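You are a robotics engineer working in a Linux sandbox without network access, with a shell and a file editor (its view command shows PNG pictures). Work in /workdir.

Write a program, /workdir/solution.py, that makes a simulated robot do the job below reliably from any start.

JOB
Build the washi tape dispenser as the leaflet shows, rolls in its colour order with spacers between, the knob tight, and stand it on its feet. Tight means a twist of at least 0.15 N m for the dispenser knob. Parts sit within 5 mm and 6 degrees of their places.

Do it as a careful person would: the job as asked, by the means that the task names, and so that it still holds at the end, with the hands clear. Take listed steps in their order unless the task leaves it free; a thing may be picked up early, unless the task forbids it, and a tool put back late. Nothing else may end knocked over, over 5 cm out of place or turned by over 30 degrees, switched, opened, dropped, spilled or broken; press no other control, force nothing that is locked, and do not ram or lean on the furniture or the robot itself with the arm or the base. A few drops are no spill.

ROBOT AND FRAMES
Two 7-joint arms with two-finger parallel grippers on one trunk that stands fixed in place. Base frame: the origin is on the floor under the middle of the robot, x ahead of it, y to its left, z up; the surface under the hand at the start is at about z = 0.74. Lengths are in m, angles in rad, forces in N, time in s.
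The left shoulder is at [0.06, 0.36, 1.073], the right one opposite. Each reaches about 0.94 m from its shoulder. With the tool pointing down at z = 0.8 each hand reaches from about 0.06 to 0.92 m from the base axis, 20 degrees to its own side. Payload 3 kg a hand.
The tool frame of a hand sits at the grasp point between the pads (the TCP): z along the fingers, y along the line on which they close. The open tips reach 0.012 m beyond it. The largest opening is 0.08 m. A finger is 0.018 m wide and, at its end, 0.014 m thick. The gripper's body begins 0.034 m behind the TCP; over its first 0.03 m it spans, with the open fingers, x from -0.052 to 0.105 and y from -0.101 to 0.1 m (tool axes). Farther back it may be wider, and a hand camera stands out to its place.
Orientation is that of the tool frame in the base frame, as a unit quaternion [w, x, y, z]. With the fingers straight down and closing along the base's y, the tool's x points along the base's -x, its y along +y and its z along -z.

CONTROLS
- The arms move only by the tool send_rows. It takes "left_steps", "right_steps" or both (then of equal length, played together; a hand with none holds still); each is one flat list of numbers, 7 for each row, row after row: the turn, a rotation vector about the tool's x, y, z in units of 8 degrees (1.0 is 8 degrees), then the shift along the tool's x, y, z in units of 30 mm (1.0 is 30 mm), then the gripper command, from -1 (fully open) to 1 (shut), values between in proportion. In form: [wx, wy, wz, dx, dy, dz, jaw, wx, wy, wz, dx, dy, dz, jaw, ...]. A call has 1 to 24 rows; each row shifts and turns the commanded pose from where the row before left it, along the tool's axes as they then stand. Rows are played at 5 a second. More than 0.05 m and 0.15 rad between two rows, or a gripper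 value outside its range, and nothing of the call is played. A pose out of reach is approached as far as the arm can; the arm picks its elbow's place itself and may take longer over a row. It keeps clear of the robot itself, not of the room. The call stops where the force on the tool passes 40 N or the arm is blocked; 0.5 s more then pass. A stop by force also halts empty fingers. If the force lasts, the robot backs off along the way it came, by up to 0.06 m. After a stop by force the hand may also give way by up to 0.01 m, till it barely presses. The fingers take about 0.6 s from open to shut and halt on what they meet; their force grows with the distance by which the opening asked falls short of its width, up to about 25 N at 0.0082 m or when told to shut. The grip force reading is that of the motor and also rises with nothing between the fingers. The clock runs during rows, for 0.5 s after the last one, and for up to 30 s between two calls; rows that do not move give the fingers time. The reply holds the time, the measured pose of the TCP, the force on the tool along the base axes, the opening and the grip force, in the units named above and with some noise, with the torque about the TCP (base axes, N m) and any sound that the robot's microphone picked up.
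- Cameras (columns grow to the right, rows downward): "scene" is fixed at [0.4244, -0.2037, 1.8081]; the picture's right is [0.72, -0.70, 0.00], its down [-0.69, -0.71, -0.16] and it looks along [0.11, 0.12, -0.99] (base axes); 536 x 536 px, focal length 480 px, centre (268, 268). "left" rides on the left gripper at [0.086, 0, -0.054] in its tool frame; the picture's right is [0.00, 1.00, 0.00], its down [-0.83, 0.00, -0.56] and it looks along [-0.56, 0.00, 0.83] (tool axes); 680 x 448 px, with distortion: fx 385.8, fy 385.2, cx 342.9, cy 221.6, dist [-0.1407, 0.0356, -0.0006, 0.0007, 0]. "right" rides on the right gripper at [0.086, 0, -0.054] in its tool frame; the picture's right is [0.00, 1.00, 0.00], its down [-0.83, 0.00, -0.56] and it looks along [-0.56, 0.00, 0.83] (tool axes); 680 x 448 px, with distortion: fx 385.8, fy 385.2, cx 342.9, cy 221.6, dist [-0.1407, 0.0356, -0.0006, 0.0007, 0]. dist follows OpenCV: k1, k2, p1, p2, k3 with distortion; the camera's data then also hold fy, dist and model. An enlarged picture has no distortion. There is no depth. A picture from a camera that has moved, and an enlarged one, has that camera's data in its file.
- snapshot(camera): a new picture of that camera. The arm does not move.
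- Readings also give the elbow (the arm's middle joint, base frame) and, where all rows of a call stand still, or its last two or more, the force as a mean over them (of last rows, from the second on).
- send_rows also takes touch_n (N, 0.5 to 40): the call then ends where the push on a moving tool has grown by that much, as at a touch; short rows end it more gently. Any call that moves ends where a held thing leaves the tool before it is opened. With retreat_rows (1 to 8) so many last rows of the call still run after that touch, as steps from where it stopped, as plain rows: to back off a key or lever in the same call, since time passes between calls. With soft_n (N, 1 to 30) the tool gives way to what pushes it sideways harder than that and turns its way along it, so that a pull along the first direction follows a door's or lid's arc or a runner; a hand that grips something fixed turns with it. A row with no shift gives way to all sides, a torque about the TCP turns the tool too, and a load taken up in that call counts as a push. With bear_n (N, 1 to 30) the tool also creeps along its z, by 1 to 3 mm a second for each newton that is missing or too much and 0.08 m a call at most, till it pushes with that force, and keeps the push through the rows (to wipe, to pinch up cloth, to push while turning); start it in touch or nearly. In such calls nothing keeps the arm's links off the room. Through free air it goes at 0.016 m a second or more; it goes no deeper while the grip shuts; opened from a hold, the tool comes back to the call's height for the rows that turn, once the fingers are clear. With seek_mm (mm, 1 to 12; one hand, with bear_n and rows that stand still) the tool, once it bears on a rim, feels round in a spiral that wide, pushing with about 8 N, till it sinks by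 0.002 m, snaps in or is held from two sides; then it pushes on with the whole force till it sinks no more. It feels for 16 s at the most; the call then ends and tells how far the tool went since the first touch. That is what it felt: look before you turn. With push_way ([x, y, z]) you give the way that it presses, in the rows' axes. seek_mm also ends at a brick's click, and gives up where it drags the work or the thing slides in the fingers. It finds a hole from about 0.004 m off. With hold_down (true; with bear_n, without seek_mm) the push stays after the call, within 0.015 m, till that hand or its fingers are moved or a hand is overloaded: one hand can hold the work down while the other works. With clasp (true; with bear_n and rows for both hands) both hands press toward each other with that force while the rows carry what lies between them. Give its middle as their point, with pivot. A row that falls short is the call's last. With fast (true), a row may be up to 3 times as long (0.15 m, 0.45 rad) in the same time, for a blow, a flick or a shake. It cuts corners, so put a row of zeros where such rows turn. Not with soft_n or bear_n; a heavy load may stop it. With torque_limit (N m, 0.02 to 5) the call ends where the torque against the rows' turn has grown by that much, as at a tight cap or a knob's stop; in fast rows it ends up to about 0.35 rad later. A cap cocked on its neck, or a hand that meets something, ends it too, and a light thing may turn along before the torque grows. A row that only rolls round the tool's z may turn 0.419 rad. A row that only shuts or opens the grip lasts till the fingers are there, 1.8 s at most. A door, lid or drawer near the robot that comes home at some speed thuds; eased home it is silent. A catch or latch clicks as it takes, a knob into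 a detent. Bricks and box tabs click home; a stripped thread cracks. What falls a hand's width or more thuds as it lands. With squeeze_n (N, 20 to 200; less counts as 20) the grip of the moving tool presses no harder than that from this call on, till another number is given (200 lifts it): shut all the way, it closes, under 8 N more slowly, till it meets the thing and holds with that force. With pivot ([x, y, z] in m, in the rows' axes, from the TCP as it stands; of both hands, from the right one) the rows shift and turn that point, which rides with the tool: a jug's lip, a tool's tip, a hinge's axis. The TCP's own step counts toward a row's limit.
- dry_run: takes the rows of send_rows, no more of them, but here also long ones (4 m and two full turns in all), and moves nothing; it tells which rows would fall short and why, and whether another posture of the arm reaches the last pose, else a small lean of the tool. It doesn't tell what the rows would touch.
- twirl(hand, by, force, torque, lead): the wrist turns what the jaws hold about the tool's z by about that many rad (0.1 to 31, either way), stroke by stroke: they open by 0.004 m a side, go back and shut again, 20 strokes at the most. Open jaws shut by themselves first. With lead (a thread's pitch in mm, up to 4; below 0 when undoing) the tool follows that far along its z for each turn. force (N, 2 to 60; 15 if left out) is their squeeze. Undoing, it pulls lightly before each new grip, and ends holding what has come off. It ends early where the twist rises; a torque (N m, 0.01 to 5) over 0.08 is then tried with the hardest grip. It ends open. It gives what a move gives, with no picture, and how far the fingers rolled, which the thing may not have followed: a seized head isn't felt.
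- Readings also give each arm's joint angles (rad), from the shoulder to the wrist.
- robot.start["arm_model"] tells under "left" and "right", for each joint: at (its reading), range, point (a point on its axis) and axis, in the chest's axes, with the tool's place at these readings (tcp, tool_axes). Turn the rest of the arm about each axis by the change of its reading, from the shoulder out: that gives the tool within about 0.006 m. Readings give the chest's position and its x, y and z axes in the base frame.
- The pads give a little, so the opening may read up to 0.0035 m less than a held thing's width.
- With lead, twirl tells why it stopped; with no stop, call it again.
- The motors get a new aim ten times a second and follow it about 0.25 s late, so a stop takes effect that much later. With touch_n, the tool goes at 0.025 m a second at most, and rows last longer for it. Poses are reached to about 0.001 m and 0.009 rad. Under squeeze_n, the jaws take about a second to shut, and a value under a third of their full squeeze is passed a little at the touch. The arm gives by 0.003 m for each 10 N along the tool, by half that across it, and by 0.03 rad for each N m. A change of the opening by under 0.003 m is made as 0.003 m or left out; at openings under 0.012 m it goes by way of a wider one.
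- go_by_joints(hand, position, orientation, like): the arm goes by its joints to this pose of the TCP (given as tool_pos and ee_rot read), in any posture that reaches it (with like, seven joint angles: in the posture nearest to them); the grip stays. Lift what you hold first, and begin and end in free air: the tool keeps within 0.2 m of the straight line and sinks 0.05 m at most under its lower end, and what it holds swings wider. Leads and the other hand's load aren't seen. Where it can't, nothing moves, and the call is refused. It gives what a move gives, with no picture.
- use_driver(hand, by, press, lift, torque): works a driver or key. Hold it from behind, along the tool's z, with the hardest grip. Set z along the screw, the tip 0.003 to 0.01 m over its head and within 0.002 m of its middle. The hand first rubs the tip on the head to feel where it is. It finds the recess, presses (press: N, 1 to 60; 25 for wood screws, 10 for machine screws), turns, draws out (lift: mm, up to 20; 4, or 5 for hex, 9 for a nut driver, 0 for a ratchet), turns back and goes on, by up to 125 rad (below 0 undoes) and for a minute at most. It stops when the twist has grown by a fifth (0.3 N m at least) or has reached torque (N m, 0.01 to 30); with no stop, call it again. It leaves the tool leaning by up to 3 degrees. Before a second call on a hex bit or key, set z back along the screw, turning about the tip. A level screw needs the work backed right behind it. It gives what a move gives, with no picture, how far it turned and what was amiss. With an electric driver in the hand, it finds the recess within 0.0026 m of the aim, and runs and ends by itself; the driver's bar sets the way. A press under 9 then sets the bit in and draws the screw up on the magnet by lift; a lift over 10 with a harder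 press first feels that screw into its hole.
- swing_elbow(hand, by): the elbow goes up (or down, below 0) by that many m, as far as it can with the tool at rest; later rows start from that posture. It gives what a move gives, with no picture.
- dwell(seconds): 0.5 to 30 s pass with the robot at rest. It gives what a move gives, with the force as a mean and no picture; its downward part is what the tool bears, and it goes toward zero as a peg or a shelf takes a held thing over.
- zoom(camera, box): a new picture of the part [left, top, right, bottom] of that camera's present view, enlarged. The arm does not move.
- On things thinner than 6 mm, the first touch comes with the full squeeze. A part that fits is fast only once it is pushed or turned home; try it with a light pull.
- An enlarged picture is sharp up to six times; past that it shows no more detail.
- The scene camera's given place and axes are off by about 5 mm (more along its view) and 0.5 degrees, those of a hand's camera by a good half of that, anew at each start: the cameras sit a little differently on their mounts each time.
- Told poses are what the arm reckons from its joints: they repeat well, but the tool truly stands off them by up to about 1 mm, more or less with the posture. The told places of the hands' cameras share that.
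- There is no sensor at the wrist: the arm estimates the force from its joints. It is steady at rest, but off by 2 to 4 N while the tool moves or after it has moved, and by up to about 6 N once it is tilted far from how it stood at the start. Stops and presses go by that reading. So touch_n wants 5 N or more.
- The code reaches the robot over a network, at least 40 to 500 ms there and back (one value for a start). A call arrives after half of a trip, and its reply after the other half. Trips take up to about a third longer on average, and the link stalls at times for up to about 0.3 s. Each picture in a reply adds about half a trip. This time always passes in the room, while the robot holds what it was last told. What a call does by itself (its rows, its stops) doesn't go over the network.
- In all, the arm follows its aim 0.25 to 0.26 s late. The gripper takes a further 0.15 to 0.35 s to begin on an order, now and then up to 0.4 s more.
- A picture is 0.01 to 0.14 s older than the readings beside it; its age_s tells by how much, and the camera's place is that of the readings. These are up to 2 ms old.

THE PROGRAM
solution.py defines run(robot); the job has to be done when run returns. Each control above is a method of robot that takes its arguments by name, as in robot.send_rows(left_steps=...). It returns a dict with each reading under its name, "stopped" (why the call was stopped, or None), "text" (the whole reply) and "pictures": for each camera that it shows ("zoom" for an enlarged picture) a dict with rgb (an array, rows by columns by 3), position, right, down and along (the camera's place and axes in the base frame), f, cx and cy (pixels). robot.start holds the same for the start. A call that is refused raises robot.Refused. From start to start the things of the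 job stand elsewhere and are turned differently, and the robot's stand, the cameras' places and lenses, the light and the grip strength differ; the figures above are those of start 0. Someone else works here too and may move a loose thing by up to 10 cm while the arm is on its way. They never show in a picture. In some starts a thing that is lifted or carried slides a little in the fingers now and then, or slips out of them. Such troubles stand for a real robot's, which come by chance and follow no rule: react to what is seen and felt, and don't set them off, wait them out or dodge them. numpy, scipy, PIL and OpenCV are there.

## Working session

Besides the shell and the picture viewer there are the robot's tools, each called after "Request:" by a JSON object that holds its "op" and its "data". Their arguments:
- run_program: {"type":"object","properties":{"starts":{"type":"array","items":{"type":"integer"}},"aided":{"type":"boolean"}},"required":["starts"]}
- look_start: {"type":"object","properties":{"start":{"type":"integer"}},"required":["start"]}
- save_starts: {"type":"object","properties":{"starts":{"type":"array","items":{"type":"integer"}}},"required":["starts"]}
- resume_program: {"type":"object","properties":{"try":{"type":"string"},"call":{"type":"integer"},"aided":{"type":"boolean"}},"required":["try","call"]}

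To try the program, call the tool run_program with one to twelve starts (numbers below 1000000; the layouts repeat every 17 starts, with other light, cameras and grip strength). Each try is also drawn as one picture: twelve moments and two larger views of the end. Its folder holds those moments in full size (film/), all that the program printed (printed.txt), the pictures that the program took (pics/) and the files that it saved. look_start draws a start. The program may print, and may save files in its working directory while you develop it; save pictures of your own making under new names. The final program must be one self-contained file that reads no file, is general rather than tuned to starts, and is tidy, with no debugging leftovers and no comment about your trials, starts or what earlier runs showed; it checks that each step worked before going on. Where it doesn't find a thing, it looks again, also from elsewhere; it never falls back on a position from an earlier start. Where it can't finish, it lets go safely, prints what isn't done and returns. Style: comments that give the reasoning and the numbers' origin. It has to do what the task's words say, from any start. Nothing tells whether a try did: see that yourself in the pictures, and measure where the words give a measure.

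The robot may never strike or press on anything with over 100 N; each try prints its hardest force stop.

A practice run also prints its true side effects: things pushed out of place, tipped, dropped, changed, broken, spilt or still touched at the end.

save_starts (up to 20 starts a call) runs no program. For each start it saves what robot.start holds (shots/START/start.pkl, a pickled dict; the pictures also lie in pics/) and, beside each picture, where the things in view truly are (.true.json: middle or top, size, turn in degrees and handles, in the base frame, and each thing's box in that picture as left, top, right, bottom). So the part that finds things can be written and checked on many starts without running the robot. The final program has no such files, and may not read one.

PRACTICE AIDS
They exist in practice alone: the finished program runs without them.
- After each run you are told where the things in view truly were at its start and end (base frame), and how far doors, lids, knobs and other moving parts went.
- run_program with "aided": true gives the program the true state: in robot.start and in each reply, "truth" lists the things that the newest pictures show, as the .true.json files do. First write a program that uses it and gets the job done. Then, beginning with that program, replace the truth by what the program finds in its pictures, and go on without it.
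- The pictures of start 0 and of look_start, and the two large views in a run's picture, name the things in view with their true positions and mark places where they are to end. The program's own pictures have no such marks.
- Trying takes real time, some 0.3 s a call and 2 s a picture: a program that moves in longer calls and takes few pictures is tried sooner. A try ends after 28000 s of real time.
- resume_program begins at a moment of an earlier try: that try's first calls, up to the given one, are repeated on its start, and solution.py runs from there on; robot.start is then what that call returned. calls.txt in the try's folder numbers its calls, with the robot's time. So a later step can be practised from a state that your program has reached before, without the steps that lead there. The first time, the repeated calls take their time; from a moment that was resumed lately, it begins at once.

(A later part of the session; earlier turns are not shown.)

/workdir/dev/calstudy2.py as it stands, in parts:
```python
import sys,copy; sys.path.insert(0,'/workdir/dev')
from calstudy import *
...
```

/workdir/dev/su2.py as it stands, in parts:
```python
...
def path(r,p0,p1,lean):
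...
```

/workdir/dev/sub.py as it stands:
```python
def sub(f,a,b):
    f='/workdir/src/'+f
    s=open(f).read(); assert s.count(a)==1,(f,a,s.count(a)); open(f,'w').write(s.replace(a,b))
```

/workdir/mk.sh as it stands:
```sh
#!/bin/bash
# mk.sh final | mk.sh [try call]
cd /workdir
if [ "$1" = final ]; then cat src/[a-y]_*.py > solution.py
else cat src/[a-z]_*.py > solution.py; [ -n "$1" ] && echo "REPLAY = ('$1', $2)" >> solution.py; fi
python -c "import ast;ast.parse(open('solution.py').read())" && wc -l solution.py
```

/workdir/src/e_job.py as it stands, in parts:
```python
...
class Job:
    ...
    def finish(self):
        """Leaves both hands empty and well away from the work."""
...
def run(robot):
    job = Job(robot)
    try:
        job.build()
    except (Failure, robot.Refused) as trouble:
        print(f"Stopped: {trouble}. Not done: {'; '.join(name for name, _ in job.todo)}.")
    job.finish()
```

```bash
cd /workdir && cat src/d_arm.py src/z_dev.py
```

```text
# -------------------------------------------------------------------------------------- arms

ROW_TURN, ROW_SHIFT, FULL_OPENING = 8 * DEG, 0.03, 0.08  # units of send_rows
FINGERTIP = 12 * MM  # beyond the grasp point
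CLEAR = TABLE + 0.19  # grasp point in transit: a held roll passes 40 mm over the axle's stud
STRIDE, PAUSE = 0.035, np.zeros(6)  # the longest row, and one that stands still
TOUCH = 10.0  # N; the force estimate is off by up to 6 N
CAMERA = np.array([86.25, 0, -54.5]) * MM  # its told place on the tool, from the pictures' data


def picture_axes(picture):
    """The camera's axes, made exactly square again after their rounding."""
    axes = np.array([picture["right"], picture["down"], picture["along"]]).T
    return Rotation.from_matrix(axes).as_matrix()


class Arm:
    """One arm with its gripper and camera. tool is the measured pose, aim the commanded one."""

    def __init__(self, robot, side):
        self.robot, self.side = robot, side
        self.outward = 1 if side == "left" else -1
        model = robot.start["arm_model"][side]
        self.shoulder = np.add(robot.start["chest position"], model["point"][0])
        self.note(robot.start)
        self.aim, self.gap = self.tool.copy(), FULL_OPENING
        self.lens = robot.start["pictures"][side]
        self.mount = self.told_mount = frame(CAMERA, self.tool[:3, :3].T @ picture_axes(self.lens))
        # Pictures and readings of the tool disagree by a steady millimetre in the base frame.
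        self.bias = self.lens["position"] - apply(self.tool, CAMERA)
        # The near-white tablecloth fills the brighter part of the picture above the fingers.
        pixels = self.lens["rgb"][:300].reshape(-1, 3).astype(float)
        brightness = pixels.sum(1)
        self.gains = 200 / np.median(pixels[brightness >= np.percentile(brightness, 70)], axis=0)
        self.first_view = self.view(self.lens)
        self.part, self.held = None, None  # what the fingers hold, and its pose in the tool frame
        self.rest = None  # the pose in which that can be put down again

    def note(self, reply):
        w, x, y, z = reply[self.side + "_ee_rot"]
        axes = Rotation.from_quat([x, y, z, w]).as_matrix()
        self.tool = frame(reply[self.side + "_tool_pos"], axes)
        self.opening = reply[self.side + "_opening"]
        self.push = reply[self.side + "_ft_force"][2]
        self.wrist = reply[self.side + "_joint angles"][6]

    # Reach

    def azimuth(self, point):
        return bearing(point - self.shoulder)

    def spare_reach(self, tool):
        """By how much the wrist stays within the stretched arm (lengths from arm_model)."""
        flange = tool[:3, 3] - 0.207 * tool[:3, 2] - self.shoulder
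        along = flange @ tool[:3, 2]
        return 0.719 - np.hypot(along, np.linalg.norm(flange - along * tool[:3, 2]) - 0.088)

    def twist(self, tool):
        """The heading against the line from the shoulder. It is about the angle of the last
        joint, whose range is -209 to 119 deg."""
        twist = wrap(heading_of(tool) - self.azimuth(tool[:3, 3])) * self.outward
        return wrap(twist + 45 * DEG) - 45 * DEG

    def spin_to(self, goal):
        """The turn about the vertical on the way to a goal; the short way round might lead
        through the wrist's stop."""
        twist = self.wrist + wrap(self.twist(self.aim) - self.wrist)
        swing = wrap(self.azimuth(goal[:3, 3]) - self.azimuth(self.aim[:3, 3]))
        return swing + (self.twist(goal) - twist) * self.outward

    def can_take(self, tool):
        return self.spare_reach(tool) > 4 * MM and -195 * DEG < self.twist(tool) < 116 * DEG

    def leaning(self, point, heading):
        """The tool pointing down at a point, leaning outward no more than the reach demands."""
        outward = level(self.azimuth(point))
        for lean in np.arange(0, 26) * DEG:
            tool = frame(point, rotation_by(np.cross(outward, UP) * lean) @ pointing_down(heading))
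            if self.spare_reach(tool) > 14 * MM:
                break
        return tool

    def looking_at(self, point, distance, heading, roll=0.0):
        """The tool pose that puts a point in the middle of the picture."""
        axes = pointing_down(heading, roll=roll)
        return frame(point - axes @ apply(self.mount, [0, 0, distance]), axes)

    # Motion

    @staticmethod
    def rows(start, goal, step, spin=0.0):
        """Rows along a straight line, of which spin is a turn about the vertical."""
        shift = goal[:3, 3] - start[:3, 3]
        tilt = rotation_vector(start[:3, :3].T @ rotation_by(-UP * spin) @ goal[:3, :3])
        count = max(np.linalg.norm(shift) / step, (abs(spin) + np.linalg.norm(tilt)) / 0.14, 1)
        poses = [frame(start[:3, 3] + shift * share,
                       rotation_by(UP * spin * share) @ start[:3, :3] @ rotation_by(tilt * share))
                 for share in np.linspace(0, 1, int(np.ceil(count)) + 1)]
        return [offset(a, b) for a, b in zip(poses, poses[1:])]

    def play(self, rows, **options):
        """Plays rows of shifts (m) and turns (rad). Returns whether nothing stopped them."""
        jaw = 1 - 2 * self.gap / FULL_OPENING
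        for first in range(0, len(rows), 24):
            batch = rows[first:first + 24]
            steps = [float(value) for row in batch
                     for value in (*row[3:] / ROW_TURN, *row[:3] / ROW_SHIFT, jaw)]
            reply = self.robot.send_rows(**{self.side + "_steps": steps}, **options)
            self.note(reply)
            if reply["stopped"] or "out of reach" in reply["text"]:
                on_line = "row's line" in reply["text"]
                self.aim = self.as_far_as_got(batch) if on_line else self.tool.copy()
                return False
            for row in batch:
                self.aim = self.aim @ nudge(row)
        return True

    def as_far_as_got(self, rows):
        """The pose on the rows' way that is nearest to the tool; a touch leaves the aim there."""
        start, way = self.aim, []
        for row in rows:
            way += [start @ nudge(row * share) for share in np.linspace(0, 1, 20)]
            start = way[-1]
        return min(way, key=lambda pose: discrepancy(pose, self.tool))

    def move(self, *poses, step=STRIDE, **options):
        """Goes through the poses in straight lines. Returns whether nothing stopped it."""
        rows = []
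        for start, goal in zip((self.aim, *poses), poses):
            # The arm lags by a row, so it would cut a corner without a pause.
            rows += [PAUSE] * bool(rows) + self.rows(start, goal, step)
        return self.play(rows, **options)

    def travel(self, goal):
        """Up to a clear height, across and down to the goal."""
        start, end = (raised(pose, max(0, self.clear_height() - pose[2, 3]))
                      for pose in (self.aim, goal))
        rows = self.rows(start, end, STRIDE, self.spin_to(goal))
        if start[2, 3] > self.aim[2, 3]:
            rows = self.rows(self.aim, start, STRIDE) + [PAUSE] + rows
        if end[2, 3] > goal[2, 3]:
            rows += [PAUSE] + self.rows(end, goal, STRIDE)
        if not self.play(rows):
            raise Retry("the arm was stopped on its way")
        # Rows are relative, so errors in the aim would add up. What the tool is off by in free
        # air is such an error, plus about 0.5 mm of friction in the joints.
        if discrepancy(self.tool, goal) > 4 * MM:
            self.aim = self.tool.copy()
            self.move(goal)
        else:
            self.aim = self.aim @ nudge(offset(self.aim, self.tool) / 2)

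    def clear_height(self):
        """The height at which the hand and what it holds pass 20 mm over the axle's stud."""
        overhang = apply(self.held, self.part.shape.cloud)[:, 2].max() if self.part else 0
        return max(CLEAR, TABLE + AXLE_HEIGHT + 0.02 + overhang)

    def rise(self):
        if self.aim[2, 3] < self.clear_height():
            self.move(raised(self.aim, self.clear_height() - self.aim[2, 3]), step=0.02)

    def feel(self, goal, step=4 * MM):
        """Moves slowly and stops at a touch. Returns whether the goal was reached."""
        return self.move(goal, step=step, touch_n=TOUCH)

    def correct(self, goal, point, tolerance):
        """Takes out the arm's lag of up to 1 mm at a point that rides with the tool. Small steps
        overshoot as the joints break loose, so each one takes out only a share."""
        for share in (0.7, 0.5, 0.5, 0.3, 0.3, 0.3):
            error = point - apply(self.tool @ inverse(goal), point)
            if np.hypot(*error[:2]) < tolerance:
                break
            self.move(frame(error * share) @ self.aim)

    def open(self, gap):
        self.gap, self.part = min(gap, FULL_OPENING), None
        self.play([PAUSE])

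    def close(self, width, force=20):
        """Shuts the fingers. Returns whether they met something of about this width."""
        self.gap = 0.0
        if not self.play([PAUSE], squeeze_n=force):  # tips that scrape the ground trip the stop
            self.play([offset(self.aim, raised(self.aim, 0.5 * MM))] + [PAUSE] * 8)
        return self.grips(width)

    def grips(self, width):
        return -4 * MM < self.opening - width < 2.5 * MM  # the pads give by up to 3.5 mm

    # Camera

    def fingers(self):
        """Both fingers with their poses in the tool frame: blocks that widen toward the hand."""
        half = self.opening / 2 / MM
        finger = Solid([(half, -34), (half + 60, -34), (half + 15, 12), (half, 12)], -12, 12)
        return [([finger], frame(rotation=np.array([[0, 0, side], [side, 0, 0], [0, 1, 0]])))
                for side in (1, -1)]

    def view(self, picture):
        # The arm drifts by some tenths of a millimetre at rest, so the picture's data go first.
        camera = frame(picture["position"] - self.bias, picture_axes(picture))
        tool = camera @ inverse(self.told_mount)
        blockers = [(solids, tool @ pose) for solids, pose in self.fingers()]
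        return View(picture, tool, self.mount, self.gains, blockers)

    def look(self, points=None, margin=15 * MM):
        """A picture, enlarged on the given points if that gains detail."""
        if points is not None:
            camera = self.tool @ self.mount
            pixels = project(self.lens, camera, points)
            extent = np.array(self.lens["rgb"].shape[1::-1])
            border = margin * self.lens["f"] / np.linalg.norm(points.mean(0) - camera[:3, 3])
            low, high = np.clip([pixels.min(0) - border, pixels.max(0) + border], 0, extent)
            size = max(*(high - low) / extent, 0.25) * extent
            if size[0] < 0.9 * extent[0]:
                corner = np.clip((low + high - size) / 2, 0, extent - size)
                box = [int(value) for value in (*corner, *corner + size)]
                return self.view(self.robot.zoom(camera=self.side, box=box)["pictures"]["zoom"])
        return self.view(self.robot.snapshot(camera=self.side)["pictures"][self.side])

    def calibrate(self, sightings, middles):
        """Finds the camera's true mount from rings seen from several sides, and returns the
        error that is left. Each sighting holds the tool's pose and, by their indices, the rings'
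        middles in the camera's frame. middles are the rings' rough places, at their known heights.
        """
        # The mount is off by about 3 mm and 5 mrad, each told pose by 0.3 mm and 1.2 mrad.
        spreads = np.repeat([[3, 5]] + [[0.3, 1.2]] * len(sightings), 3, axis=1) * MM

        def errors(values):
            mount, *slips = map(nudge, values[:spreads.size].reshape(-1, 6) * spreads)
            places = middles + values[spreads.size:].reshape(-1, 2) @ np.eye(2, 3) * MM
            for (tool, rings), slip in zip(sightings, slips):
                expected = apply(inverse(tool @ slip @ self.told_mount @ mount), places)
                for index, seen in rings.items():  # only its direction is exact, to about 0.08 mm
                    yield from (expected[index] - seen * expected[index, 2] / seen[2])[:2]

        def residuals(values):
            return np.r_[np.fromiter(errors(values), float) / (0.08 * MM), values[:spreads.size]]

        values = np.zeros(spreads.size + 2 * len(middles))
        for loss in ("soft_l1", "cauchy"):
            values = least_squares(residuals, values, loss=loss, f_scale=2.0).x
        self.mount = self.told_mount @ nudge(values[:6] * spreads[0])
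        return np.median([abs(error) for error in errors(values)])




# ======== development hooks (not part of the final program)
import pickle as _pickle, sys as _sys, time as _time
np.set_printoptions(precision=4, suppress=True, linewidth=200)
class _Recorder:
    """Logs every call; the first calls may come from an earlier log."""
    def __init__(self, robot, replay=None, upto=0):
        self._robot, self._old, self._upto, self.n = robot, replay, upto, 0
        self._file = open("rec.pkl", "wb") if robot is not None else None
        self.Refused = robot.Refused if robot is not None else KeyError
        self.start = self._unpack(replay[0][2]) if replay else robot.start
        self._save("start", {}, self.start); self.truth = {}; self._note(self.start); self.clock = 0
    def _unpack(self, r):
        r = dict(r); r["pictures"] = {k: dict(p, rgb=cv2.imdecode(p["rgb"], 1)) for k, p in r.get("pictures", {}).items()}; return r
    def _save(self, name, kw, r):
        if self._file:
            r = dict(r); r["pictures"] = {k: dict(p, rgb=cv2.imencode(".png", p["rgb"])[1]) for k, p in (r.get("pictures") or {}).items()}
            _pickle.dump((name, kw, r), self._file); self._file.flush()
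    def _note(self, r):
        if r.get("truth"): self.truth = r["truth"]
        self.clock = r.get("clock", getattr(self, "clock", 0))
    def __getattr__(self, name):
        def call(**kw):
            self.n += 1
            if self._old and self.n <= self._upto:
                if self.n >= len(self._old) or self._old[self.n][0] != name and {name, self._old[self.n][0]} != {"zoom", "snapshot"}:
                    raise SystemExit(f"replay ends or diverges at {self.n}: {name}")
                r = self._unpack(self._old[self.n][2])
                if r["pictures"]:
                    p = list(r["pictures"].values())[0]; r["pictures"] = {"zoom" if name == "zoom" else kw["camera"]: p}
            else:
                r = getattr(self._robot, name)(**kw)
            self._save(name, kw, r); self._note(r)
            extra = [l for l in r["text"].split("\n") if not l.startswith(("left_", "right_", "chest", "clock", "stops so far")) and "joints allow" not in l]
            if name == "send_rows" and extra: print("   !", self.n, extra)
            return r
        return call
def _load(path):
    out = []
    with open(path, "rb") as f:
        while True:
            try: out.append(_pickle.load(f))
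            except EOFError: return out
_R = [None]; _FITS = []; _T0 = _time.time()
def _true(point):
    t = min(_R[0].truth, key=lambda t: np.linalg.norm(np.array(t["centre"]) - point), default=None)
    return "" if t is None else f"true {t['name']} d={((point - t['centre']) * 1e3).round(1)} yaw {t['yaw']} tilt {t['tilt']}"
def _wrap(cls, name, after):
    f = getattr(cls, name)
    def g(self, *a, **k):
        r = f(self, *a, **k); print(f"[{_R[0].n} t={_R[0].clock:.0f} w={_time.time()-_T0:.0f}] {name}", after(self, r, *a)); return r
    setattr(cls, name, g)
def _pp(T): return f"{(T[:3, 3] * 1e3).round(1)} yaw {np.degrees(bearing(T[:3, 0])):.1f} tilt {np.degrees(tilt_of(T)):.1f}"
_wrap(Arm, "calibrate", lambda s, r, a, b: f"{s.side} n={sum(len(x[1]) for x in a)} res {r*1e3:.3f} mount {(s.mount[:3,3]*1e3).round(2)} {(rotation_vector(s.told_mount[:3,:3].T@s.mount[:3,:3])*1e3).round(1)}")
_wrap(Arm, "close", lambda s, r, *a: f"{s.side} {r} {s.opening} F {s.push}")
_wrap(Arm, "correct", lambda s, r, g, p, t: f"err {((apply(s.tool @ inverse(g), p) - p) * 1e3).round(2)}")
_wrap(Job, "survey", lambda s, r: f"site {s.site} front {s.front:.3f} trays {[_pp(t) for t in s.trays.values()]} missing {[p.name for p in s.parts if p.pose is None]}")
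_wrap(Job, "plan_grasp", lambda s, r, a, p: f"{p.name} {_pp(p.pose)} {a.side} gap {r[0]:.4f} turn {np.degrees(r[1]):.0f} {r[2:]} clear {np.array(clearances(s.grasp_pose(a, p, *r[1:]), r[0], s.obstacles(p))) * 1e3}")
_wrap(Job, "spot", lambda s, r, v, p, *a: "None" if r is None else f"{p.name} {_pp(r)} {_true(apply(r, p.shape.middle))}")
_wrap(Job, "choose_site", lambda s, r, *a: f"{r}")
_wrap(Job, "hand_over", lambda s, r, *a: f"{r.side}")
_wrap(Job, "see_axle", lambda s, r, *a: f"{r} {_pp(s.axle)} {_true(apply(s.axle, [-.0125, -.002, .068]))}")
_wrap(Job, "measure_held", lambda s, r, a, *v: f"{((apply(a.held, a.part.shape.middle + UP * .0465 * (a.part.shape is RAIL)) - UP * a.part.above) * 1e3).round(1)} axis {np.degrees(a.held[:2, 2]).round(1)} {_true(apply(r.tool @ a.held, a.part.shape.middle))}")
_wrap(Job, "close_up", lambda s, r, *a: _pp(r))
_wrap(Job, "lower", lambda s, r, a, *x: f"left {r*1e3:.1f} F {a.push}")
_wrap(Job, "is_seated", lambda s, r, a, p: f"{p.name} {r} ======")
_wrap(Job, "stroke", lambda s, r, a, *x: f"{x} {r} q7 {a.wrist} {_pp(s.axle)} {_true(apply(s.axle, [0, 0, .137]))}")
_wrap(Job, "is_standing", lambda s, r, *x: f"{r}")
_locate = locate
def locate(view, shape, pose, *a, **k):
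    fit, q = _locate(view, shape, pose, *a, **k)
    caller = _sys._getframe(1); caller = caller.f_back if caller.f_code.co_name == "locate_resting" else caller
    if _R[0]._robot is None: _FITS.append((_R[0].n, caller.f_code.co_name, view, shape, fit, list(view.blockers)))
    if caller.f_code.co_name not in ("find", "calibrate", "locate_tilted", "fit_fallen"):
        print(f"      fit {caller.f_code.co_name} q={q:.2f} c={view.colour_share(shape, fit)[0]:.2f} moved {((apply(fit, shape.middle) - apply(pose, shape.middle)) * 1e3).round(1)}")
    return fit, q
_fit = Job.fit
SKIP_RINGS = False; ATTEMPTS = 4
Job.fit = lambda s, p: None if SKIP_RINGS and p.is_ring else _fit(s, p)
_run = run
REPLAY = None
def run(robot):
    _R[0] = _Recorder(robot, *((_load(f"/workdir/runs/{REPLAY[0]}/rec.pkl"), REPLAY[1]) if REPLAY else ()))
    import builtins
    log = open("log.txt", "w"); _print = builtins.print
    def p(*a, **k):
        _print(*a, **k, file=log); log.flush()
        if not str(a[0]).startswith(("[", " ")): _print(f"[{_R[0].n} t={_R[0].clock:.0f}]", *a)
    globals()["print"] = p
    print("wall", _time.strftime("%H:%M:%S"))
    _run(_R[0])
    print("end wall", _time.strftime("%H:%M:%S"))
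```

```bash
cd /workdir && cat > /tmp/e1.py <<'EOF'
import sys; sys.path.insert(0,'/workdir/dev')
from sub import sub
sub('e_job.py', '''    job.finish()
''' if False else '''{'; '.join(name for name, _ in job.todo)}.")
    job.finish()''', '''{'; '.join(name for name, _ in job.todo)}.")
    with contextlib.suppress(robot.Refused):
        job.finish()''')
EOF
python /tmp/e1.py && tail -12 src/e_job.py && ./mk.sh && mkdir -p keep/src_026 && cp src/*.py keep/src_026/
```

```text
                return True
        return False


def run(robot):
    job = Job(robot)
    try:
        job.build()
    except (Failure, robot.Refused) as trouble:
        print(f"Stopped: {trouble}. Not done: {'; '.join(name for name, _ in job.todo)}.")
    with contextlib.suppress(robot.Refused):
        job.finish()
1956 solution.py
```

Request:
{"op": "run_program", "data": {"starts": [113,114,115,116,117,118,119,120,121,122,123,124]}}

```text
start 113: the program ran to its end; ended at 619 s after 350 calls; force stops 0; side effects: none; picture: runs/026_start113/film.png
truly, at the start (base frame, m): dispenser axle middle [0.721, 0.001, 0.808], turned 105.0 degrees; pink washi roll middle [0.765, 0.311, 0.751], turned -98.0 degrees; spacer disc middle [0.668, -0.145, 0.753], turned -90.0 degrees; orange washi roll middle [0.697, 0.401, 0.751], turned -98.0 degrees; spacer disc middle [0.668, -0.225, 0.753], turned -90.0 degrees; yellow washi roll middle [0.754, 0.232, 0.751], turned -98.0 degrees; spacer disc middle [0.668, -0.305, 0.753], turned -90.0 degrees; green washi roll middle [0.674, 0.243, 0.751], turned -98.0 degrees; spacer disc middle [0.748, -0.145, 0.753], turned -90.0 degrees; blue washi roll middle [0.776, 0.39, 0.751], turned -98.0 degrees; spacer disc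 middle [0.748, -0.225, 0.753], turned -90.0 degrees; purple washi roll middle [0.686, 0.322, 0.751], turned -98.0 degrees; tape rail middle [0.853, 0.349, 0.809], turned -98.0 degrees; dispenser side middle [0.83, -0.22, 0.756], turned 180.0 degrees; dispenser knob middle [0.84, 0.255, 0.753], turned -98.0 degrees; green spacer tray middle [0.75, -0.225, 0.746], turned -90.0 degrees
truly, at the end (base frame, m): dispenser axle middle [0.695, 0.055, 0.768], turned 113.0 degrees; pink washi roll middle [0.744, 0.073, 0.769], turned 124.0 degrees; spacer disc middle [0.722, 0.058, 0.769], turned -56.0 degrees; orange washi roll middle [0.729, 0.063, 0.769], turned 124.0 degrees; spacer disc middle [0.692, 0.038, 0.769], turned -56.0 degrees; yellow washi roll middle [0.715, 0.053, 0.769], turned -56.0 degrees; spacer disc middle [0.677, 0.028, 0.769], turned -56.0 degrees; green washi roll middle [0.7, 0.043, 0.769], turned -56.0 degrees; spacer disc middle [0.737, 0.068, 0.77], turned -56.0 degrees; blue washi roll middle [0.685, 0.033, 0.769], turned -55.0 degrees; spacer disc middle [0.707, 0.048, 0.769], turned -56.0 degrees; purple washi roll middle [0.67, 0.023, 0.769], turned 124.0 degrees; tape rail middle [0.682, 0.084, 0.761], turned -54.0 degrees; dispenser side middle [0.651, 0.025, 0.768], turned -18.0 degrees; dispenser knob middle [0.647, 0.007, 0.77], turned 124.0 degrees; grey tape tray middle [0.767, 0.31, 0.757], turned -98.0 degrees
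[0 t=0] wall 21:29:53
[350 t=619] end wall 22:11:29

start 114: the program ran to its end; ended at 781 s after 395 calls; force stops 0; side effects: none; picture: runs/026_start114/film.png
truly, at the start (base frame, m): dispenser axle middle [0.771, -0.148, 0.808], turned 169.0 degrees; pink washi roll middle [0.689, 0.171, 0.751], turned -93.0 degrees; spacer disc middle [0.618, -0.295, 0.753], turned -90.0 degrees; orange washi roll middle [0.614, 0.255, 0.751], turned -93.0 degrees; spacer disc middle [0.618, -0.375, 0.753], turned -90.0 degrees; yellow washi roll middle [0.685, 0.091, 0.751], turned -93.0 degrees; spacer disc middle [0.618, -0.455, 0.753], turned -90.0 degrees; green washi roll middle [0.605, 0.095, 0.751], turned -93.0 degrees; spacer disc middle [0.698, -0.295, 0.753], turned -90.0 degrees; blue washi roll middle [0.693, 0.251, 0.751], turned -93.0 degrees; spacer disc middle [0.698, -0.375, 0.753], turned -90.0 degrees; purple washi roll middle [0.609, 0.175, 0.751], turned -93.0 degrees; tape rail middle [0.774, 0.217, 0.809], turned -93.0 degrees; dispenser side middle [0.78, -0.37, 0.756], turned 180.0 degrees; dispenser knob middle [0.769, 0.122, 0.753], turned -93.0 degrees; grey tape tray middle [0.691, 0.171, 0.757], turned -93.0 degrees
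truly, at the end (base frame, m): dispenser axle middle [0.639, -0.092, 0.768], turned 166.0 degrees; pink washi roll middle [0.691, -0.085, 0.769], turned 112.0 degrees; spacer disc middle [0.666, -0.095, 0.77], turned -69.0 degrees; orange washi roll middle [0.675, -0.092, 0.77], turned -69.0 degrees; spacer disc middle [0.633, -0.108, 0.769], turned -69.0 degrees; yellow washi roll middle [0.658, -0.098, 0.769], turned -69.0 degrees; spacer disc middle [0.616, -0.115, 0.77], turned -68.0 degrees; green washi roll middle [0.641, -0.105, 0.769], turned -69.0 degrees; spacer disc middle [0.683, -0.088, 0.769], turned -71.0 degrees; blue washi roll middle [0.624, -0.112, 0.77], turned -70.0 degrees; spacer disc middle [0.649, -0.102, 0.769], turned -69.0 degrees; purple washi roll middle [0.608, -0.118, 0.77], turned 112.0 degrees; tape rail middle [0.633, -0.061, 0.761], turned -68.0 degrees; dispenser side middle [0.59, -0.112, 0.768], turned -124.0 degrees; dispenser knob middle [0.582, -0.128, 0.77], turned 112.0 degrees; green spacer tray middle [0.7, -0.375, 0.746], turned -90.0 degrees
[0 t=0] wall 21:28:45
[73 t=139] Trying again to fit the spacer 1: the part has slipped out of the fingers.
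[97 t=201] Trying again to fit the spacer 1: the part cannot be made out in the fingers.
[395 t=781] end wall 22:16:59

start 115: the program ran to its end; ended at 573 s after 337 calls; force stops 0; side effects: none; picture: runs/026_start115/film.png
truly, at the start (base frame, m): dispenser axle middle [0.759, 0.097, 0.808], turned -128.0 degrees; pink washi roll middle [0.764, 0.364, 0.751], turned -103.0 degrees; spacer disc middle [0.652, -0.096, 0.753], turned -88.0 degrees; orange washi roll middle [0.704, 0.46, 0.751], turned -103.0 degrees; spacer disc middle [0.655, -0.176, 0.753], turned -88.0 degrees; yellow washi roll middle [0.745, 0.286, 0.751], turned -103.0 degrees; spacer disc middle [0.657, -0.256, 0.753], turned -88.0 degrees; green washi roll middle [0.667, 0.304, 0.751], turned -103.0 degrees; spacer disc middle [0.732, -0.093, 0.753], turned -88.0 degrees; blue washi roll middle [0.782, 0.441, 0.751], turned -103.0 degrees; spacer disc middle [0.735, -0.173, 0.753], turned -88.0 degrees; purple washi roll middle [0.686, 0.382, 0.751], turned -103.0 degrees; tape rail middle [0.855, 0.393, 0.809], turned -103.0 degrees; dispenser side middle [0.816, -0.166, 0.756], turned -178.0 degrees; dispenser knob middle [0.833, 0.301, 0.753], turned -103.0 degrees; green spacer tray middle [0.737, -0.173, 0.746], turned -88.0 degrees
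truly, at the end (base frame, m): dispenser axle middle [0.679, 0.107, 0.768], turned -118.0 degrees; pink washi roll middle [0.728, 0.128, 0.769], turned 127.0 degrees; spacer disc middle [0.706, 0.111, 0.77], turned -53.0 degrees; orange washi roll middle [0.713, 0.117, 0.769], turned 127.0 degrees; spacer disc middle [0.677, 0.09, 0.77], turned -53.0 degrees; yellow washi roll middle [0.699, 0.106, 0.769], turned 127.0 degrees; spacer disc middle [0.663, 0.079, 0.77], turned -53.0 degrees; green washi roll middle [0.685, 0.095, 0.769], turned 127.0 degrees; spacer disc middle [0.72, 0.122, 0.769], turned -53.0 degrees; blue washi roll middle [0.67, 0.084, 0.769], turned -53.0 degrees; spacer disc middle [0.692, 0.1, 0.769], turned -53.0 degrees; purple washi roll middle [0.656, 0.073, 0.77], turned 127.0 degrees; tape rail middle [0.664, 0.135, 0.761], turned 128.0 degrees; dispenser side middle [0.637, 0.075, 0.768], turned -171.0 degrees; dispenser knob middle [0.634, 0.056, 0.77], turned 127.0 degrees; grey tape tray middle [0.765, 0.363, 0.757], turned -103.0 degrees
[0 t=0] wall 21:28:45
[337 t=573] end wall 22:09:18

start 116: the program ran to its end; ended at 634 s after 364 calls; force stops 0; side effects: none; picture: runs/026_start116/film.png
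truly, at the start (base frame, m): dispenser axle middle [0.838, -0.109, 0.808], turned -24.0 degrees; pink washi roll middle [0.735, 0.236, 0.751], turned -95.0 degrees; spacer disc middle [0.671, -0.248, 0.753], turned -91.0 degrees; orange washi roll middle [0.662, 0.322, 0.751], turned -95.0 degrees; spacer disc middle [0.67, -0.328, 0.753], turned -91.0 degrees; yellow washi roll middle [0.729, 0.156, 0.751], turned -95.0 degrees; spacer disc middle [0.668, -0.408, 0.753], turned -91.0 degrees; green washi roll middle [0.649, 0.163, 0.751], turned -95.0 degrees; spacer disc middle [0.751, -0.25, 0.753], turned -91.0 degrees; blue washi roll middle [0.742, 0.316, 0.751], turned -95.0 degrees; spacer disc middle [0.75, -0.33, 0.753], turned -91.0 degrees; purple washi roll middle [0.656, 0.243, 0.751], turned -95.0 degrees; tape rail middle [0.821, 0.279, 0.809], turned -95.0 degrees; dispenser side middle [0.832, -0.326, 0.756], turned 179.0 degrees; dispenser knob middle [0.813, 0.184, 0.753], turned -95.0 degrees; grey tape tray middle [0.737, 0.236, 0.757], turned -95.0 degrees
truly, at the end (base frame, m): dispenser axle middle [0.684, -0.037, 0.768], turned -123.0 degrees; pink washi roll middle [0.736, -0.025, 0.769], turned 118.0 degrees; spacer disc middle [0.728, -0.029, 0.769], turned -63.0 degrees; orange washi roll middle [0.72, -0.033, 0.769], turned -63.0 degrees; spacer disc middle [0.696, -0.046, 0.77], turned -63.0 degrees; yellow washi roll middle [0.704, -0.041, 0.769], turned -63.0 degrees; spacer disc middle [0.664, -0.062, 0.77], turned -63.0 degrees; green washi roll middle [0.688, -0.05, 0.77], turned -64.0 degrees; spacer disc middle [0.712, -0.037, 0.769], turned -63.0 degrees; blue washi roll middle [0.672, -0.058, 0.77], turned -64.0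 degrees; spacer disc middle [0.68, -0.054, 0.769], turned -63.0 degrees; purple washi roll middle [0.656, -0.066, 0.769], turned 118.0 degrees; tape rail middle [0.674, -0.007, 0.762], turned -65.0 degrees; dispenser side middle [0.637, -0.061, 0.768], turned 132.0 degrees; dispenser knob middle [0.631, -0.079, 0.77], turned 118.0 degrees; green spacer tray middle [0.752, -0.33, 0.746], turned -91.0 degrees
[0 t=0] wall 21:31:07
[364 t=634] end wall 22:16:23

start 117: the program ran to its end; ended at 606 s after 356 calls; force stops 0; side effects: none; picture: runs/026_start117/film.png
truly, at the start (base frame, m): dispenser axle middle [0.735, 0.135, 0.808], turned 148.0 degrees; pink washi roll middle [0.767, 0.371, 0.751], turned -92.0 degrees; spacer disc middle [0.714, -0.087, 0.753], turned -93.0 degrees; orange washi roll middle [0.69, 0.454, 0.751], turned -92.0 degrees; spacer disc middle [0.71, -0.167, 0.753], turned -93.0 degrees; yellow washi roll middle [0.764, 0.291, 0.751], turned -92.0 degrees; spacer disc middle [0.706, -0.247, 0.753], turned -93.0 degrees; green washi roll middle [0.684, 0.294, 0.751], turned -92.0 degrees; spacer disc middle [0.794, -0.091, 0.753], turned -93.0 degrees; blue washi roll middle [0.77, 0.451, 0.751], turned -92.0 degrees; spacer disc middle [0.79, -0.171, 0.753], turned -93.0 degrees; purple washi roll middle [0.687, 0.374, 0.751], turned -92.0 degrees; tape rail middle [0.851, 0.418, 0.809], turned -92.0 degrees; dispenser side middle [0.872, -0.17, 0.756], turned 177.0 degrees; dispenser knob middle [0.848, 0.323, 0.753], turned -92.0 degrees; green spacer tray middle [0.792, -0.171, 0.746], turned -93.0 degrees
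truly, at the end (base frame, m): dispenser axle middle [0.719, 0.109, 0.768], turned -129.0 degrees; pink washi roll middle [0.767, 0.131, 0.769], turned 130.0 degrees; spacer disc middle [0.76, 0.125, 0.77], turned -52.0 degrees; orange washi roll middle [0.753, 0.12, 0.769], turned 129.0 degrees; spacer disc middle [0.732, 0.103, 0.77], turned -51.0 degrees; yellow washi roll middle [0.739, 0.108, 0.77], turned -53.0 degrees; spacer disc middle [0.704, 0.08, 0.77], turned -52.0 degrees; green washi roll middle [0.725, 0.097, 0.77], turned 129.0 degrees; spacer disc middle [0.746, 0.114, 0.769], turned -52.0 degrees; blue washi roll middle [0.711, 0.086, 0.77], turned -53.0 degrees; spacer disc middle [0.718, 0.092, 0.77], turned -51.0 degrees; purple washi roll middle [0.697, 0.075, 0.77], turned 130.0 degrees; tape rail middle [0.703, 0.137, 0.762], turned -65.0 degrees; dispenser side middle [0.678, 0.076, 0.769], turned 152.0 degrees; dispenser knob middle [0.675, 0.057, 0.771], turned 129.0 degrees; grey tape tray middle [0.769, 0.371, 0.757], turned -92.0 degrees
[0 t=0] wall 21:31:16
[356 t=606] end wall 22:11:45

start 118: the program ran to its end; ended at 656 s after 348 calls; force stops 0; side effects: none; picture: runs/026_start118/film.png
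truly, at the start (base frame, m): dispenser axle middle [0.712, 0.131, 0.808], turned -6.0 degrees; pink washi roll middle [0.657, 0.368, 0.751], turned -83.0 degrees; spacer disc middle [0.566, -0.082, 0.753], turned -91.0 degrees; orange washi roll middle [0.568, 0.437, 0.751], turned -83.0 degrees; spacer disc middle [0.565, -0.162, 0.753], turned -91.0 degrees; yellow washi roll middle [0.667, 0.288, 0.751], turned -83.0 degrees; spacer disc middle [0.563, -0.242, 0.753], turned -91.0 degrees; green washi roll middle [0.588, 0.278, 0.751], turned -83.0 degrees; spacer disc middle [0.646, -0.083, 0.753], turned -91.0 degrees; blue washi roll middle [0.647, 0.447, 0.751], turned -83.0 degrees; spacer disc middle [0.645, -0.163, 0.753], turned -91.0 degrees; purple washi roll middle [0.578, 0.357, 0.751], turned -83.0 degrees; tape rail middle [0.732, 0.427, 0.809], turned -83.0 degrees; dispenser side middle [0.727, -0.16, 0.756], turned 179.0 degrees; dispenser knob middle [0.744, 0.333, 0.753], turned -83.0 degrees; grey tape tray middle [0.659, 0.368, 0.757], turned -83.0 degrees
truly, at the end (base frame, m): dispenser axle middle [0.603, 0.107, 0.768], turned -113.0 degrees; pink washi roll middle [0.652, 0.126, 0.769], turned 126.0 degrees; spacer disc middle [0.63, 0.11, 0.769], turned -55.0 degrees; orange washi roll middle [0.637, 0.116, 0.769], turned 125.0 degrees; spacer disc middle [0.601, 0.09, 0.77], turned -55.0 degrees; yellow washi roll middle [0.623, 0.105, 0.769], turned -55.0 degrees; spacer disc middle [0.586, 0.079, 0.77], turned -55.0 degrees; green washi roll middle [0.608, 0.095, 0.769], turned -55.0 degrees; spacer disc middle [0.645, 0.121, 0.769], turned -55.0 degrees; blue washi roll middle [0.593, 0.084, 0.77], turned -55.0 degrees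; spacer disc middle [0.615, 0.1, 0.769], turned -55.0 degrees; purple washi roll middle [0.578, 0.074, 0.769], turned 126.0 degrees; tape rail middle [0.589, 0.136, 0.761], turned -57.0 degrees; dispenser side middle [0.559, 0.077, 0.768], turned 140.0 degrees; dispenser knob middle [0.556, 0.058, 0.77], turned 126.0 degrees; green spacer tray middle [0.647, -0.163, 0.746], turned -91.0 degrees
[0 t=0] wall 21:31:10
[348 t=656] end wall 22:15:55

start 119: the program ran to its end; ended at 633 s after 358 calls; force stops 0; side effects: none; picture: runs/026_start119/film.png
truly, at the start (base frame, m): dispenser axle middle [0.788, -0.09, 0.808], turned -53.0 degrees; pink washi roll middle [0.731, 0.186, 0.751], turned -95.0 degrees; spacer disc middle [0.613, -0.286, 0.753], turned -90.0 degrees; orange washi roll middle [0.659, 0.273, 0.751], turned -95.0 degrees; spacer disc middle [0.612, -0.366, 0.753], turned -90.0 degrees; yellow washi roll middle [0.724, 0.106, 0.751], turned -95.0 degrees; spacer disc middle [0.612, -0.446, 0.753], turned -90.0 degrees; green washi roll middle [0.645, 0.114, 0.751], turned -95.0 degrees; spacer disc middle [0.693, -0.287, 0.753], turned -90.0 degrees; blue washi roll middle [0.738, 0.266, 0.751], turned -95.0 degrees; spacer disc middle [0.692, -0.367, 0.753], turned -90.0 degrees; purple washi roll middle [0.652, 0.193, 0.751], turned -95.0 degrees; tape rail middle [0.818, 0.229, 0.809], turned -95.0 degrees; dispenser side middle [0.774, -0.362, 0.756], turned 180.0 degrees; dispenser knob middle [0.809, 0.134, 0.753], turned -95.0 degrees; green spacer tray middle [0.694, -0.367, 0.746], turned -90.0 degrees
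truly, at the end (base frame, m): dispenser axle middle [0.655, -0.075, 0.768], turned -140.0 degrees; pink washi roll middle [0.707, -0.066, 0.769], turned 115.0 degrees; spacer disc middle [0.682, -0.077, 0.77], turned -67.0 degrees; orange washi roll middle [0.69, -0.073, 0.769], turned -67.0 degrees; spacer disc middle [0.649, -0.091, 0.77], turned -66.0 degrees; yellow washi roll middle [0.674, -0.08, 0.769], turned -67.0 degrees; green washi roll middle [0.657, -0.088, 0.77], turned -68.0 degrees; spacer disc middle [0.698, -0.07, 0.77], turned -67.0 degrees; blue washi roll middle [0.641, -0.095, 0.77], turned -67.0 degrees; spacer disc middle [0.666, -0.084, 0.77], turned -66.0 degrees; purple washi roll middle [0.624, -0.102, 0.77], turned 115.0 degrees; tape rail middle [0.647, -0.044, 0.762], turned -68.0 degrees; dispenser side middle [0.607, -0.097, 0.769], turned 135.0 degrees; dispenser knob middle [0.599, -0.113, 0.771], turned 114.0 degrees; green spacer tray middle [0.694, -0.367, 0.746], turned -90.0 degrees; grey tape tray middle [0.733, 0.186, 0.757], turned -95.0 degrees
[0 t=0] wall 21:28:46
[358 t=633] end wall 22:15:22

start 120: the program ran to its end; ended at 708 s after 372 calls; force stops 0; side effects: none; picture: runs/026_start120/film.png
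truly, at the start (base frame, m): dispenser axle middle [0.556, 0.09, 0.808], turned 51.0 degrees; pink washi roll middle [0.586, 0.367, 0.751], turned -85.0 degrees; spacer disc middle [0.529, -0.088, 0.753], turned -96.0 degrees; orange washi roll middle [0.499, 0.44, 0.751], turned -85.0 degrees; spacer disc middle [0.521, -0.167, 0.753], turned -96.0 degrees; yellow washi roll middle [0.593, 0.288, 0.751], turned -85.0 degrees; spacer disc middle [0.513, -0.247, 0.753], turned -96.0 degrees; green washi roll middle [0.514, 0.28, 0.751], turned -85.0 degrees; spacer disc middle [0.609, -0.096, 0.753], turned -96.0 degrees; blue washi roll middle [0.579, 0.447, 0.751], turned -85.0 degrees; spacer disc middle [0.601, -0.175, 0.753], turned -96.0 degrees; purple washi roll middle [0.506, 0.36, 0.751], turned -85.0 degrees; tape rail middle [0.663, 0.425, 0.809], turned -85.0 degrees; dispenser side middle [0.683, -0.179, 0.756], turned 174.0 degrees; dispenser knob middle [0.672, 0.33, 0.753], turned -85.0 degrees; green spacer tray middle [0.603, -0.176, 0.746], turned -96.0 degrees
truly, at the end (base frame, m): dispenser axle middle [0.575, 0.104, 0.768], turned 0.0 degrees; pink washi roll middle [0.625, 0.122, 0.769], turned 123.0 degrees; spacer disc middle [0.618, 0.117, 0.769], turned -57.0 degrees; orange washi roll middle [0.61, 0.112, 0.769], turned 123.0 degrees; spacer disc middle [0.587, 0.097, 0.769], turned -57.0 degrees; yellow washi roll middle [0.595, 0.102, 0.769], turned -56.0 degrees; spacer disc middle [0.557, 0.078, 0.769], turned -57.0 degrees; green washi roll middle [0.58, 0.092, 0.769], turned -56.0 degrees; spacer disc middle [0.603, 0.107, 0.769], turned -57.0 degrees; blue washi roll middle [0.565, 0.082, 0.769], turned -56.0 degrees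; spacer disc middle [0.572, 0.087, 0.769], turned -57.0 degrees; purple washi roll middle [0.55, 0.073, 0.769], turned 123.0 degrees; tape rail middle [0.563, 0.133, 0.761], turned -58.0 degrees; dispenser side middle [0.531, 0.075, 0.768], turned 85.0 degrees; dispenser knob middle [0.527, 0.057, 0.77], turned 123.0 degrees; grey tape tray middle [0.588, 0.368, 0.757], turned -85.0 degrees
[0 t=0] wall 21:29:55
[372 t=708] end wall 22:22:22

start 121: the program ran to its end; ended at 645 s after 353 calls; force stops 0; side effects: none; picture: runs/026_start121/film.png
truly, at the start (base frame, m): dispenser axle middle [0.572, -0.013, 0.808], turned 11.0 degrees; pink washi roll middle [0.606, 0.262, 0.751], turned -85.0 degrees; spacer disc middle [0.536, -0.197, 0.753], turned -88.0 degrees; orange washi roll middle [0.52, 0.335, 0.751], turned -85.0 degrees; spacer disc middle [0.539, -0.277, 0.753], turned -88.0 degrees; yellow washi roll middle [0.613, 0.182, 0.751], turned -85.0 degrees; spacer disc middle [0.542, -0.357, 0.753], turned -88.0 degrees; green washi roll middle [0.534, 0.175, 0.751], turned -85.0 degrees; spacer disc middle [0.616, -0.195, 0.753], turned -88.0 degrees; blue washi roll middle [0.6, 0.342, 0.751], turned -85.0 degrees; spacer disc middle [0.619, -0.275, 0.753], turned -88.0 degrees; purple washi roll middle [0.527, 0.255, 0.751], turned -85.0 degrees; tape rail middle [0.684, 0.319, 0.809], turned -85.0 degrees; dispenser side middle [0.701, -0.267, 0.756], turned -178.0 degrees; dispenser knob middle [0.692, 0.224, 0.753], turned -85.0 degrees; grey tape tray middle [0.608, 0.262, 0.757], turned -85.0 degrees
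truly, at the end (base frame, m): dispenser axle middle [0.602, 0.003, 0.768], turned -11.0 degrees; pink washi roll middle [0.654, 0.015, 0.769], turned 116.0 degrees; spacer disc middle [0.646, 0.011, 0.769], turned -64.0 degrees; orange washi roll middle [0.638, 0.007, 0.769], turned -63.0 degrees; spacer disc middle [0.614, -0.005, 0.769], turned -63.0 degrees; yellow washi roll middle [0.622, -0.001, 0.769], turned -63.0 degrees; spacer disc middle [0.581, -0.022, 0.769], turned -63.0 degrees; green washi roll middle [0.606, -0.01, 0.769], turned -63.0 degrees; spacer disc middle [0.63, 0.003, 0.769], turned -63.0 degrees; blue washi roll middle [0.589, -0.018, 0.769], turned -63.0 degrees; purple washi roll middle [0.573, -0.026, 0.769], turned 116.0 degrees; tape rail middle [0.593, 0.033, 0.761], turned -63.0 degrees; dispenser side middle [0.555, -0.021, 0.768], turned 15.0 degrees; dispenser knob middle [0.549, -0.038, 0.77], turned 116.0 degrees; grey tape tray middle [0.608, 0.262, 0.757], turned -85.0 degrees; green spacer tray middle [0.621, -0.275, 0.746], turned -88.0 degrees
[0 t=0] wall 21:28:45
[353 t=645] end wall 22:12:40

start 122: the program ran to its end; ended at 658 s after 361 calls; force stops 0; side effects: none; picture: runs/026_start122/film.png
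truly, at the start (base frame, m): dispenser axle middle [0.724, 0.018, 0.808], turned -32.0 degrees; pink washi roll middle [0.698, 0.225, 0.751], turned -90.0 degrees; spacer disc middle [0.634, -0.233, 0.753], turned -94.0 degrees; orange washi roll middle [0.618, 0.305, 0.751], turned -90.0 degrees; spacer disc middle [0.629, -0.313, 0.753], turned -94.0 degrees; yellow washi roll middle [0.698, 0.145, 0.751], turned -90.0 degrees; spacer disc middle [0.624, -0.392, 0.753], turned -94.0 degrees; green washi roll middle [0.618, 0.145, 0.751], turned -90.0 degrees; spacer disc middle [0.714, -0.238, 0.753], turned -94.0 degrees; blue washi roll middle [0.698, 0.305, 0.751], turned -90.0 degrees; spacer disc middle [0.709, -0.318, 0.753], turned -94.0 degrees; purple washi roll middle [0.618, 0.225, 0.751], turned -90.0 degrees; tape rail middle [0.78, 0.275, 0.809], turned -90.0 degrees; dispenser side middle [0.791, -0.319, 0.756], turned 176.0 degrees; dispenser knob middle [0.78, 0.18, 0.753], turned -90.0 degrees; green spacer tray middle [0.711, -0.318, 0.746], turned -94.0 degrees
truly, at the end (base frame, m): dispenser axle middle [0.647, -0.037, 0.768], turned -58.0 degrees; pink washi roll middle [0.699, -0.026, 0.769], turned 116.0 degrees; spacer disc middle [0.691, -0.03, 0.769], turned -64.0 degrees; orange washi roll middle [0.683, -0.034, 0.769], turned -64.0 degrees; spacer disc middle [0.658, -0.045, 0.769], turned -64.0 degrees; yellow washi roll middle [0.666, -0.041, 0.769], turned -64.0 degrees; green washi roll middle [0.65, -0.049, 0.769], turned -64.0 degrees; spacer disc middle [0.675, -0.038, 0.769], turned -64.0 degrees; blue washi roll middle [0.634, -0.057, 0.769], turned -64.0 degrees; spacer disc middle [0.642, -0.053, 0.769], turned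 -64.0 degrees; tape rail middle [0.639, -0.006, 0.761], turned -65.0 degrees; dispenser side middle [0.599, -0.059, 0.768], turned 111.0 degrees; dispenser knob middle [0.593, -0.077, 0.77], turned 116.0 degrees; grey tape tray middle [0.7, 0.225, 0.757], turned -90.0 degrees; green spacer tray middle [0.711, -0.318, 0.746], turned -94.0 degrees
[0 t=0] wall 21:29:48
[48 t=85] Trying again to fit the pink roll: the fingers did not get hold of the part.
[361 t=658] end wall 22:14:23

start 123: the program ran to its end; ended at 698 s after 358 calls; force stops 0; side effects: none; picture: runs/026_start123/film.png
truly, at the start (base frame, m): dispenser axle middle [0.747, 0.001, 0.808], turned -6.0 degrees; pink washi roll middle [0.709, 0.261, 0.751], turned -108.0 degrees; spacer disc middle [0.634, -0.18, 0.753], turned -91.0 degrees; orange washi roll middle [0.657, 0.362, 0.751], turned -108.0 degrees; spacer disc middle [0.633, -0.26, 0.753], turned -91.0 degrees; yellow washi roll middle [0.684, 0.185, 0.751], turned -108.0 degrees; spacer disc middle [0.632, -0.34, 0.753], turned -91.0 degrees; green washi roll middle [0.608, 0.21, 0.751], turned -108.0 degrees; spacer disc middle [0.714, -0.181, 0.753], turned -91.0 degrees; blue washi roll middle [0.733, 0.337, 0.751], turned -108.0 degrees; spacer disc middle [0.713, -0.261, 0.753], turned -91.0 degrees; purple washi roll middle [0.632, 0.286, 0.751], turned -108.0 degrees; tape rail middle [0.802, 0.284, 0.809], turned -108.0 degrees; dispenser side middle [0.795, -0.257, 0.756], turned 179.0 degrees; dispenser knob middle [0.773, 0.193, 0.753], turned -108.0 degrees; green spacer tray middle [0.715, -0.261, 0.746], turned -91.0 degrees
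truly, at the end (base frame, m): dispenser axle middle [0.673, 0.008, 0.768], turned -129.0 degrees; pink washi roll middle [0.723, 0.022, 0.769], turned 120.0 degrees; spacer disc middle [0.716, 0.018, 0.769], turned -60.0 degrees; orange washi roll middle [0.708, 0.013, 0.769], turned 120.0 degrees; spacer disc middle [0.684, 0.0, 0.77], turned -60.0 degrees; yellow washi roll middle [0.692, 0.004, 0.769], turned 120.0 degrees; spacer disc middle [0.653, -0.018, 0.769], turned -60.0 degrees; green washi roll middle [0.677, -0.005, 0.769], turned -61.0 degrees; spacer disc middle [0.7, 0.009, 0.769], turned -60.0 degrees; blue washi roll middle [0.661, -0.014, 0.77], turned -61.0 degrees; spacer disc middle [0.669, -0.009, 0.77], turned -60.0 degrees; purple washi roll middle [0.645, -0.022, 0.77], turned 120.0 degrees; tape rail middle [0.662, 0.038, 0.762], turned 124.0 degrees; dispenser side middle [0.627, -0.018, 0.768], turned 145.0 degrees; dispenser knob middle [0.622, -0.036, 0.771], turned 120.0 degrees; green spacer tray middle [0.715, -0.261, 0.746], turned -91.0 degrees
[0 t=0] wall 21:31:08
[358 t=698] end wall 22:16:23

start 124: the program ran to its end; ended at 636 s after 373 calls; force stops 0; side effects: none; picture: runs/026_start124/film.png
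truly, at the start (base frame, m): dispenser axle middle [0.863, -0.094, 0.808], turned 25.0 degrees; pink washi roll middle [0.766, 0.222, 0.751], turned -95.0 degrees; spacer disc middle [0.707, -0.24, 0.753], turned -90.0 degrees; orange washi roll middle [0.692, 0.308, 0.751], turned -95.0 degrees; spacer disc middle [0.707, -0.32, 0.753], turned -90.0 degrees; yellow washi roll middle [0.76, 0.143, 0.751], turned -95.0 degrees; spacer disc middle [0.708, -0.4, 0.753], turned -90.0 degrees; green washi roll middle [0.68, 0.149, 0.751], turned -95.0 degrees; spacer disc middle [0.787, -0.24, 0.753], turned -90.0 degrees; blue washi roll middle [0.772, 0.302, 0.751], turned -95.0 degrees; spacer disc middle [0.787, -0.32, 0.753], turned -90.0 degrees; purple washi roll middle [0.686, 0.229, 0.751], turned -95.0 degrees; tape rail middle [0.852, 0.266, 0.809], turned -95.0 degrees; dispenser side middle [0.869, -0.314, 0.756], turned -180.0 degrees; dispenser knob middle [0.844, 0.171, 0.753], turned -95.0 degrees; green spacer tray middle [0.789, -0.32, 0.746], turned -90.0 degrees
truly, at the end (base frame, m): dispenser axle middle [0.721, -0.039, 0.768], turned 124.0 degrees; pink washi roll middle [0.772, -0.026, 0.77], turned 119.0 degrees; spacer disc middle [0.764, -0.03, 0.77], turned -62.0 degrees; orange washi roll middle [0.757, -0.035, 0.77], turned -62.0 degrees; spacer disc middle [0.733, -0.048, 0.77], turned -61.0 degrees; yellow washi roll middle [0.741, -0.043, 0.77], turned -62.0 degrees; spacer disc middle [0.701, -0.065, 0.77], turned -62.0 degrees; green washi roll middle [0.725, -0.052, 0.77], turned -62.0 degrees; spacer disc middle [0.749, -0.039, 0.77], turned -62.0 degrees; blue washi roll middle [0.709, -0.061, 0.77], turned -62.0 degrees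; spacer disc middle [0.717, -0.056, 0.769], turned -61.0 degrees; purple washi roll middle [0.693, -0.069, 0.77], turned 119.0 degrees; tape rail middle [0.711, -0.01, 0.761], turned -60.0 degrees; dispenser side middle [0.675, -0.065, 0.768], turned -84.0 degrees; dispenser knob middle [0.669, -0.082, 0.77], turned 119.0 degrees; green spacer tray middle [0.765, -0.321, 0.746], turned -90.0 degrees
[0 t=0] wall 21:29:51
[48 t=85] Trying again to set the axle between the trays: the axle is not yet in its place.
[373 t=636] end wall 22:12:15
```

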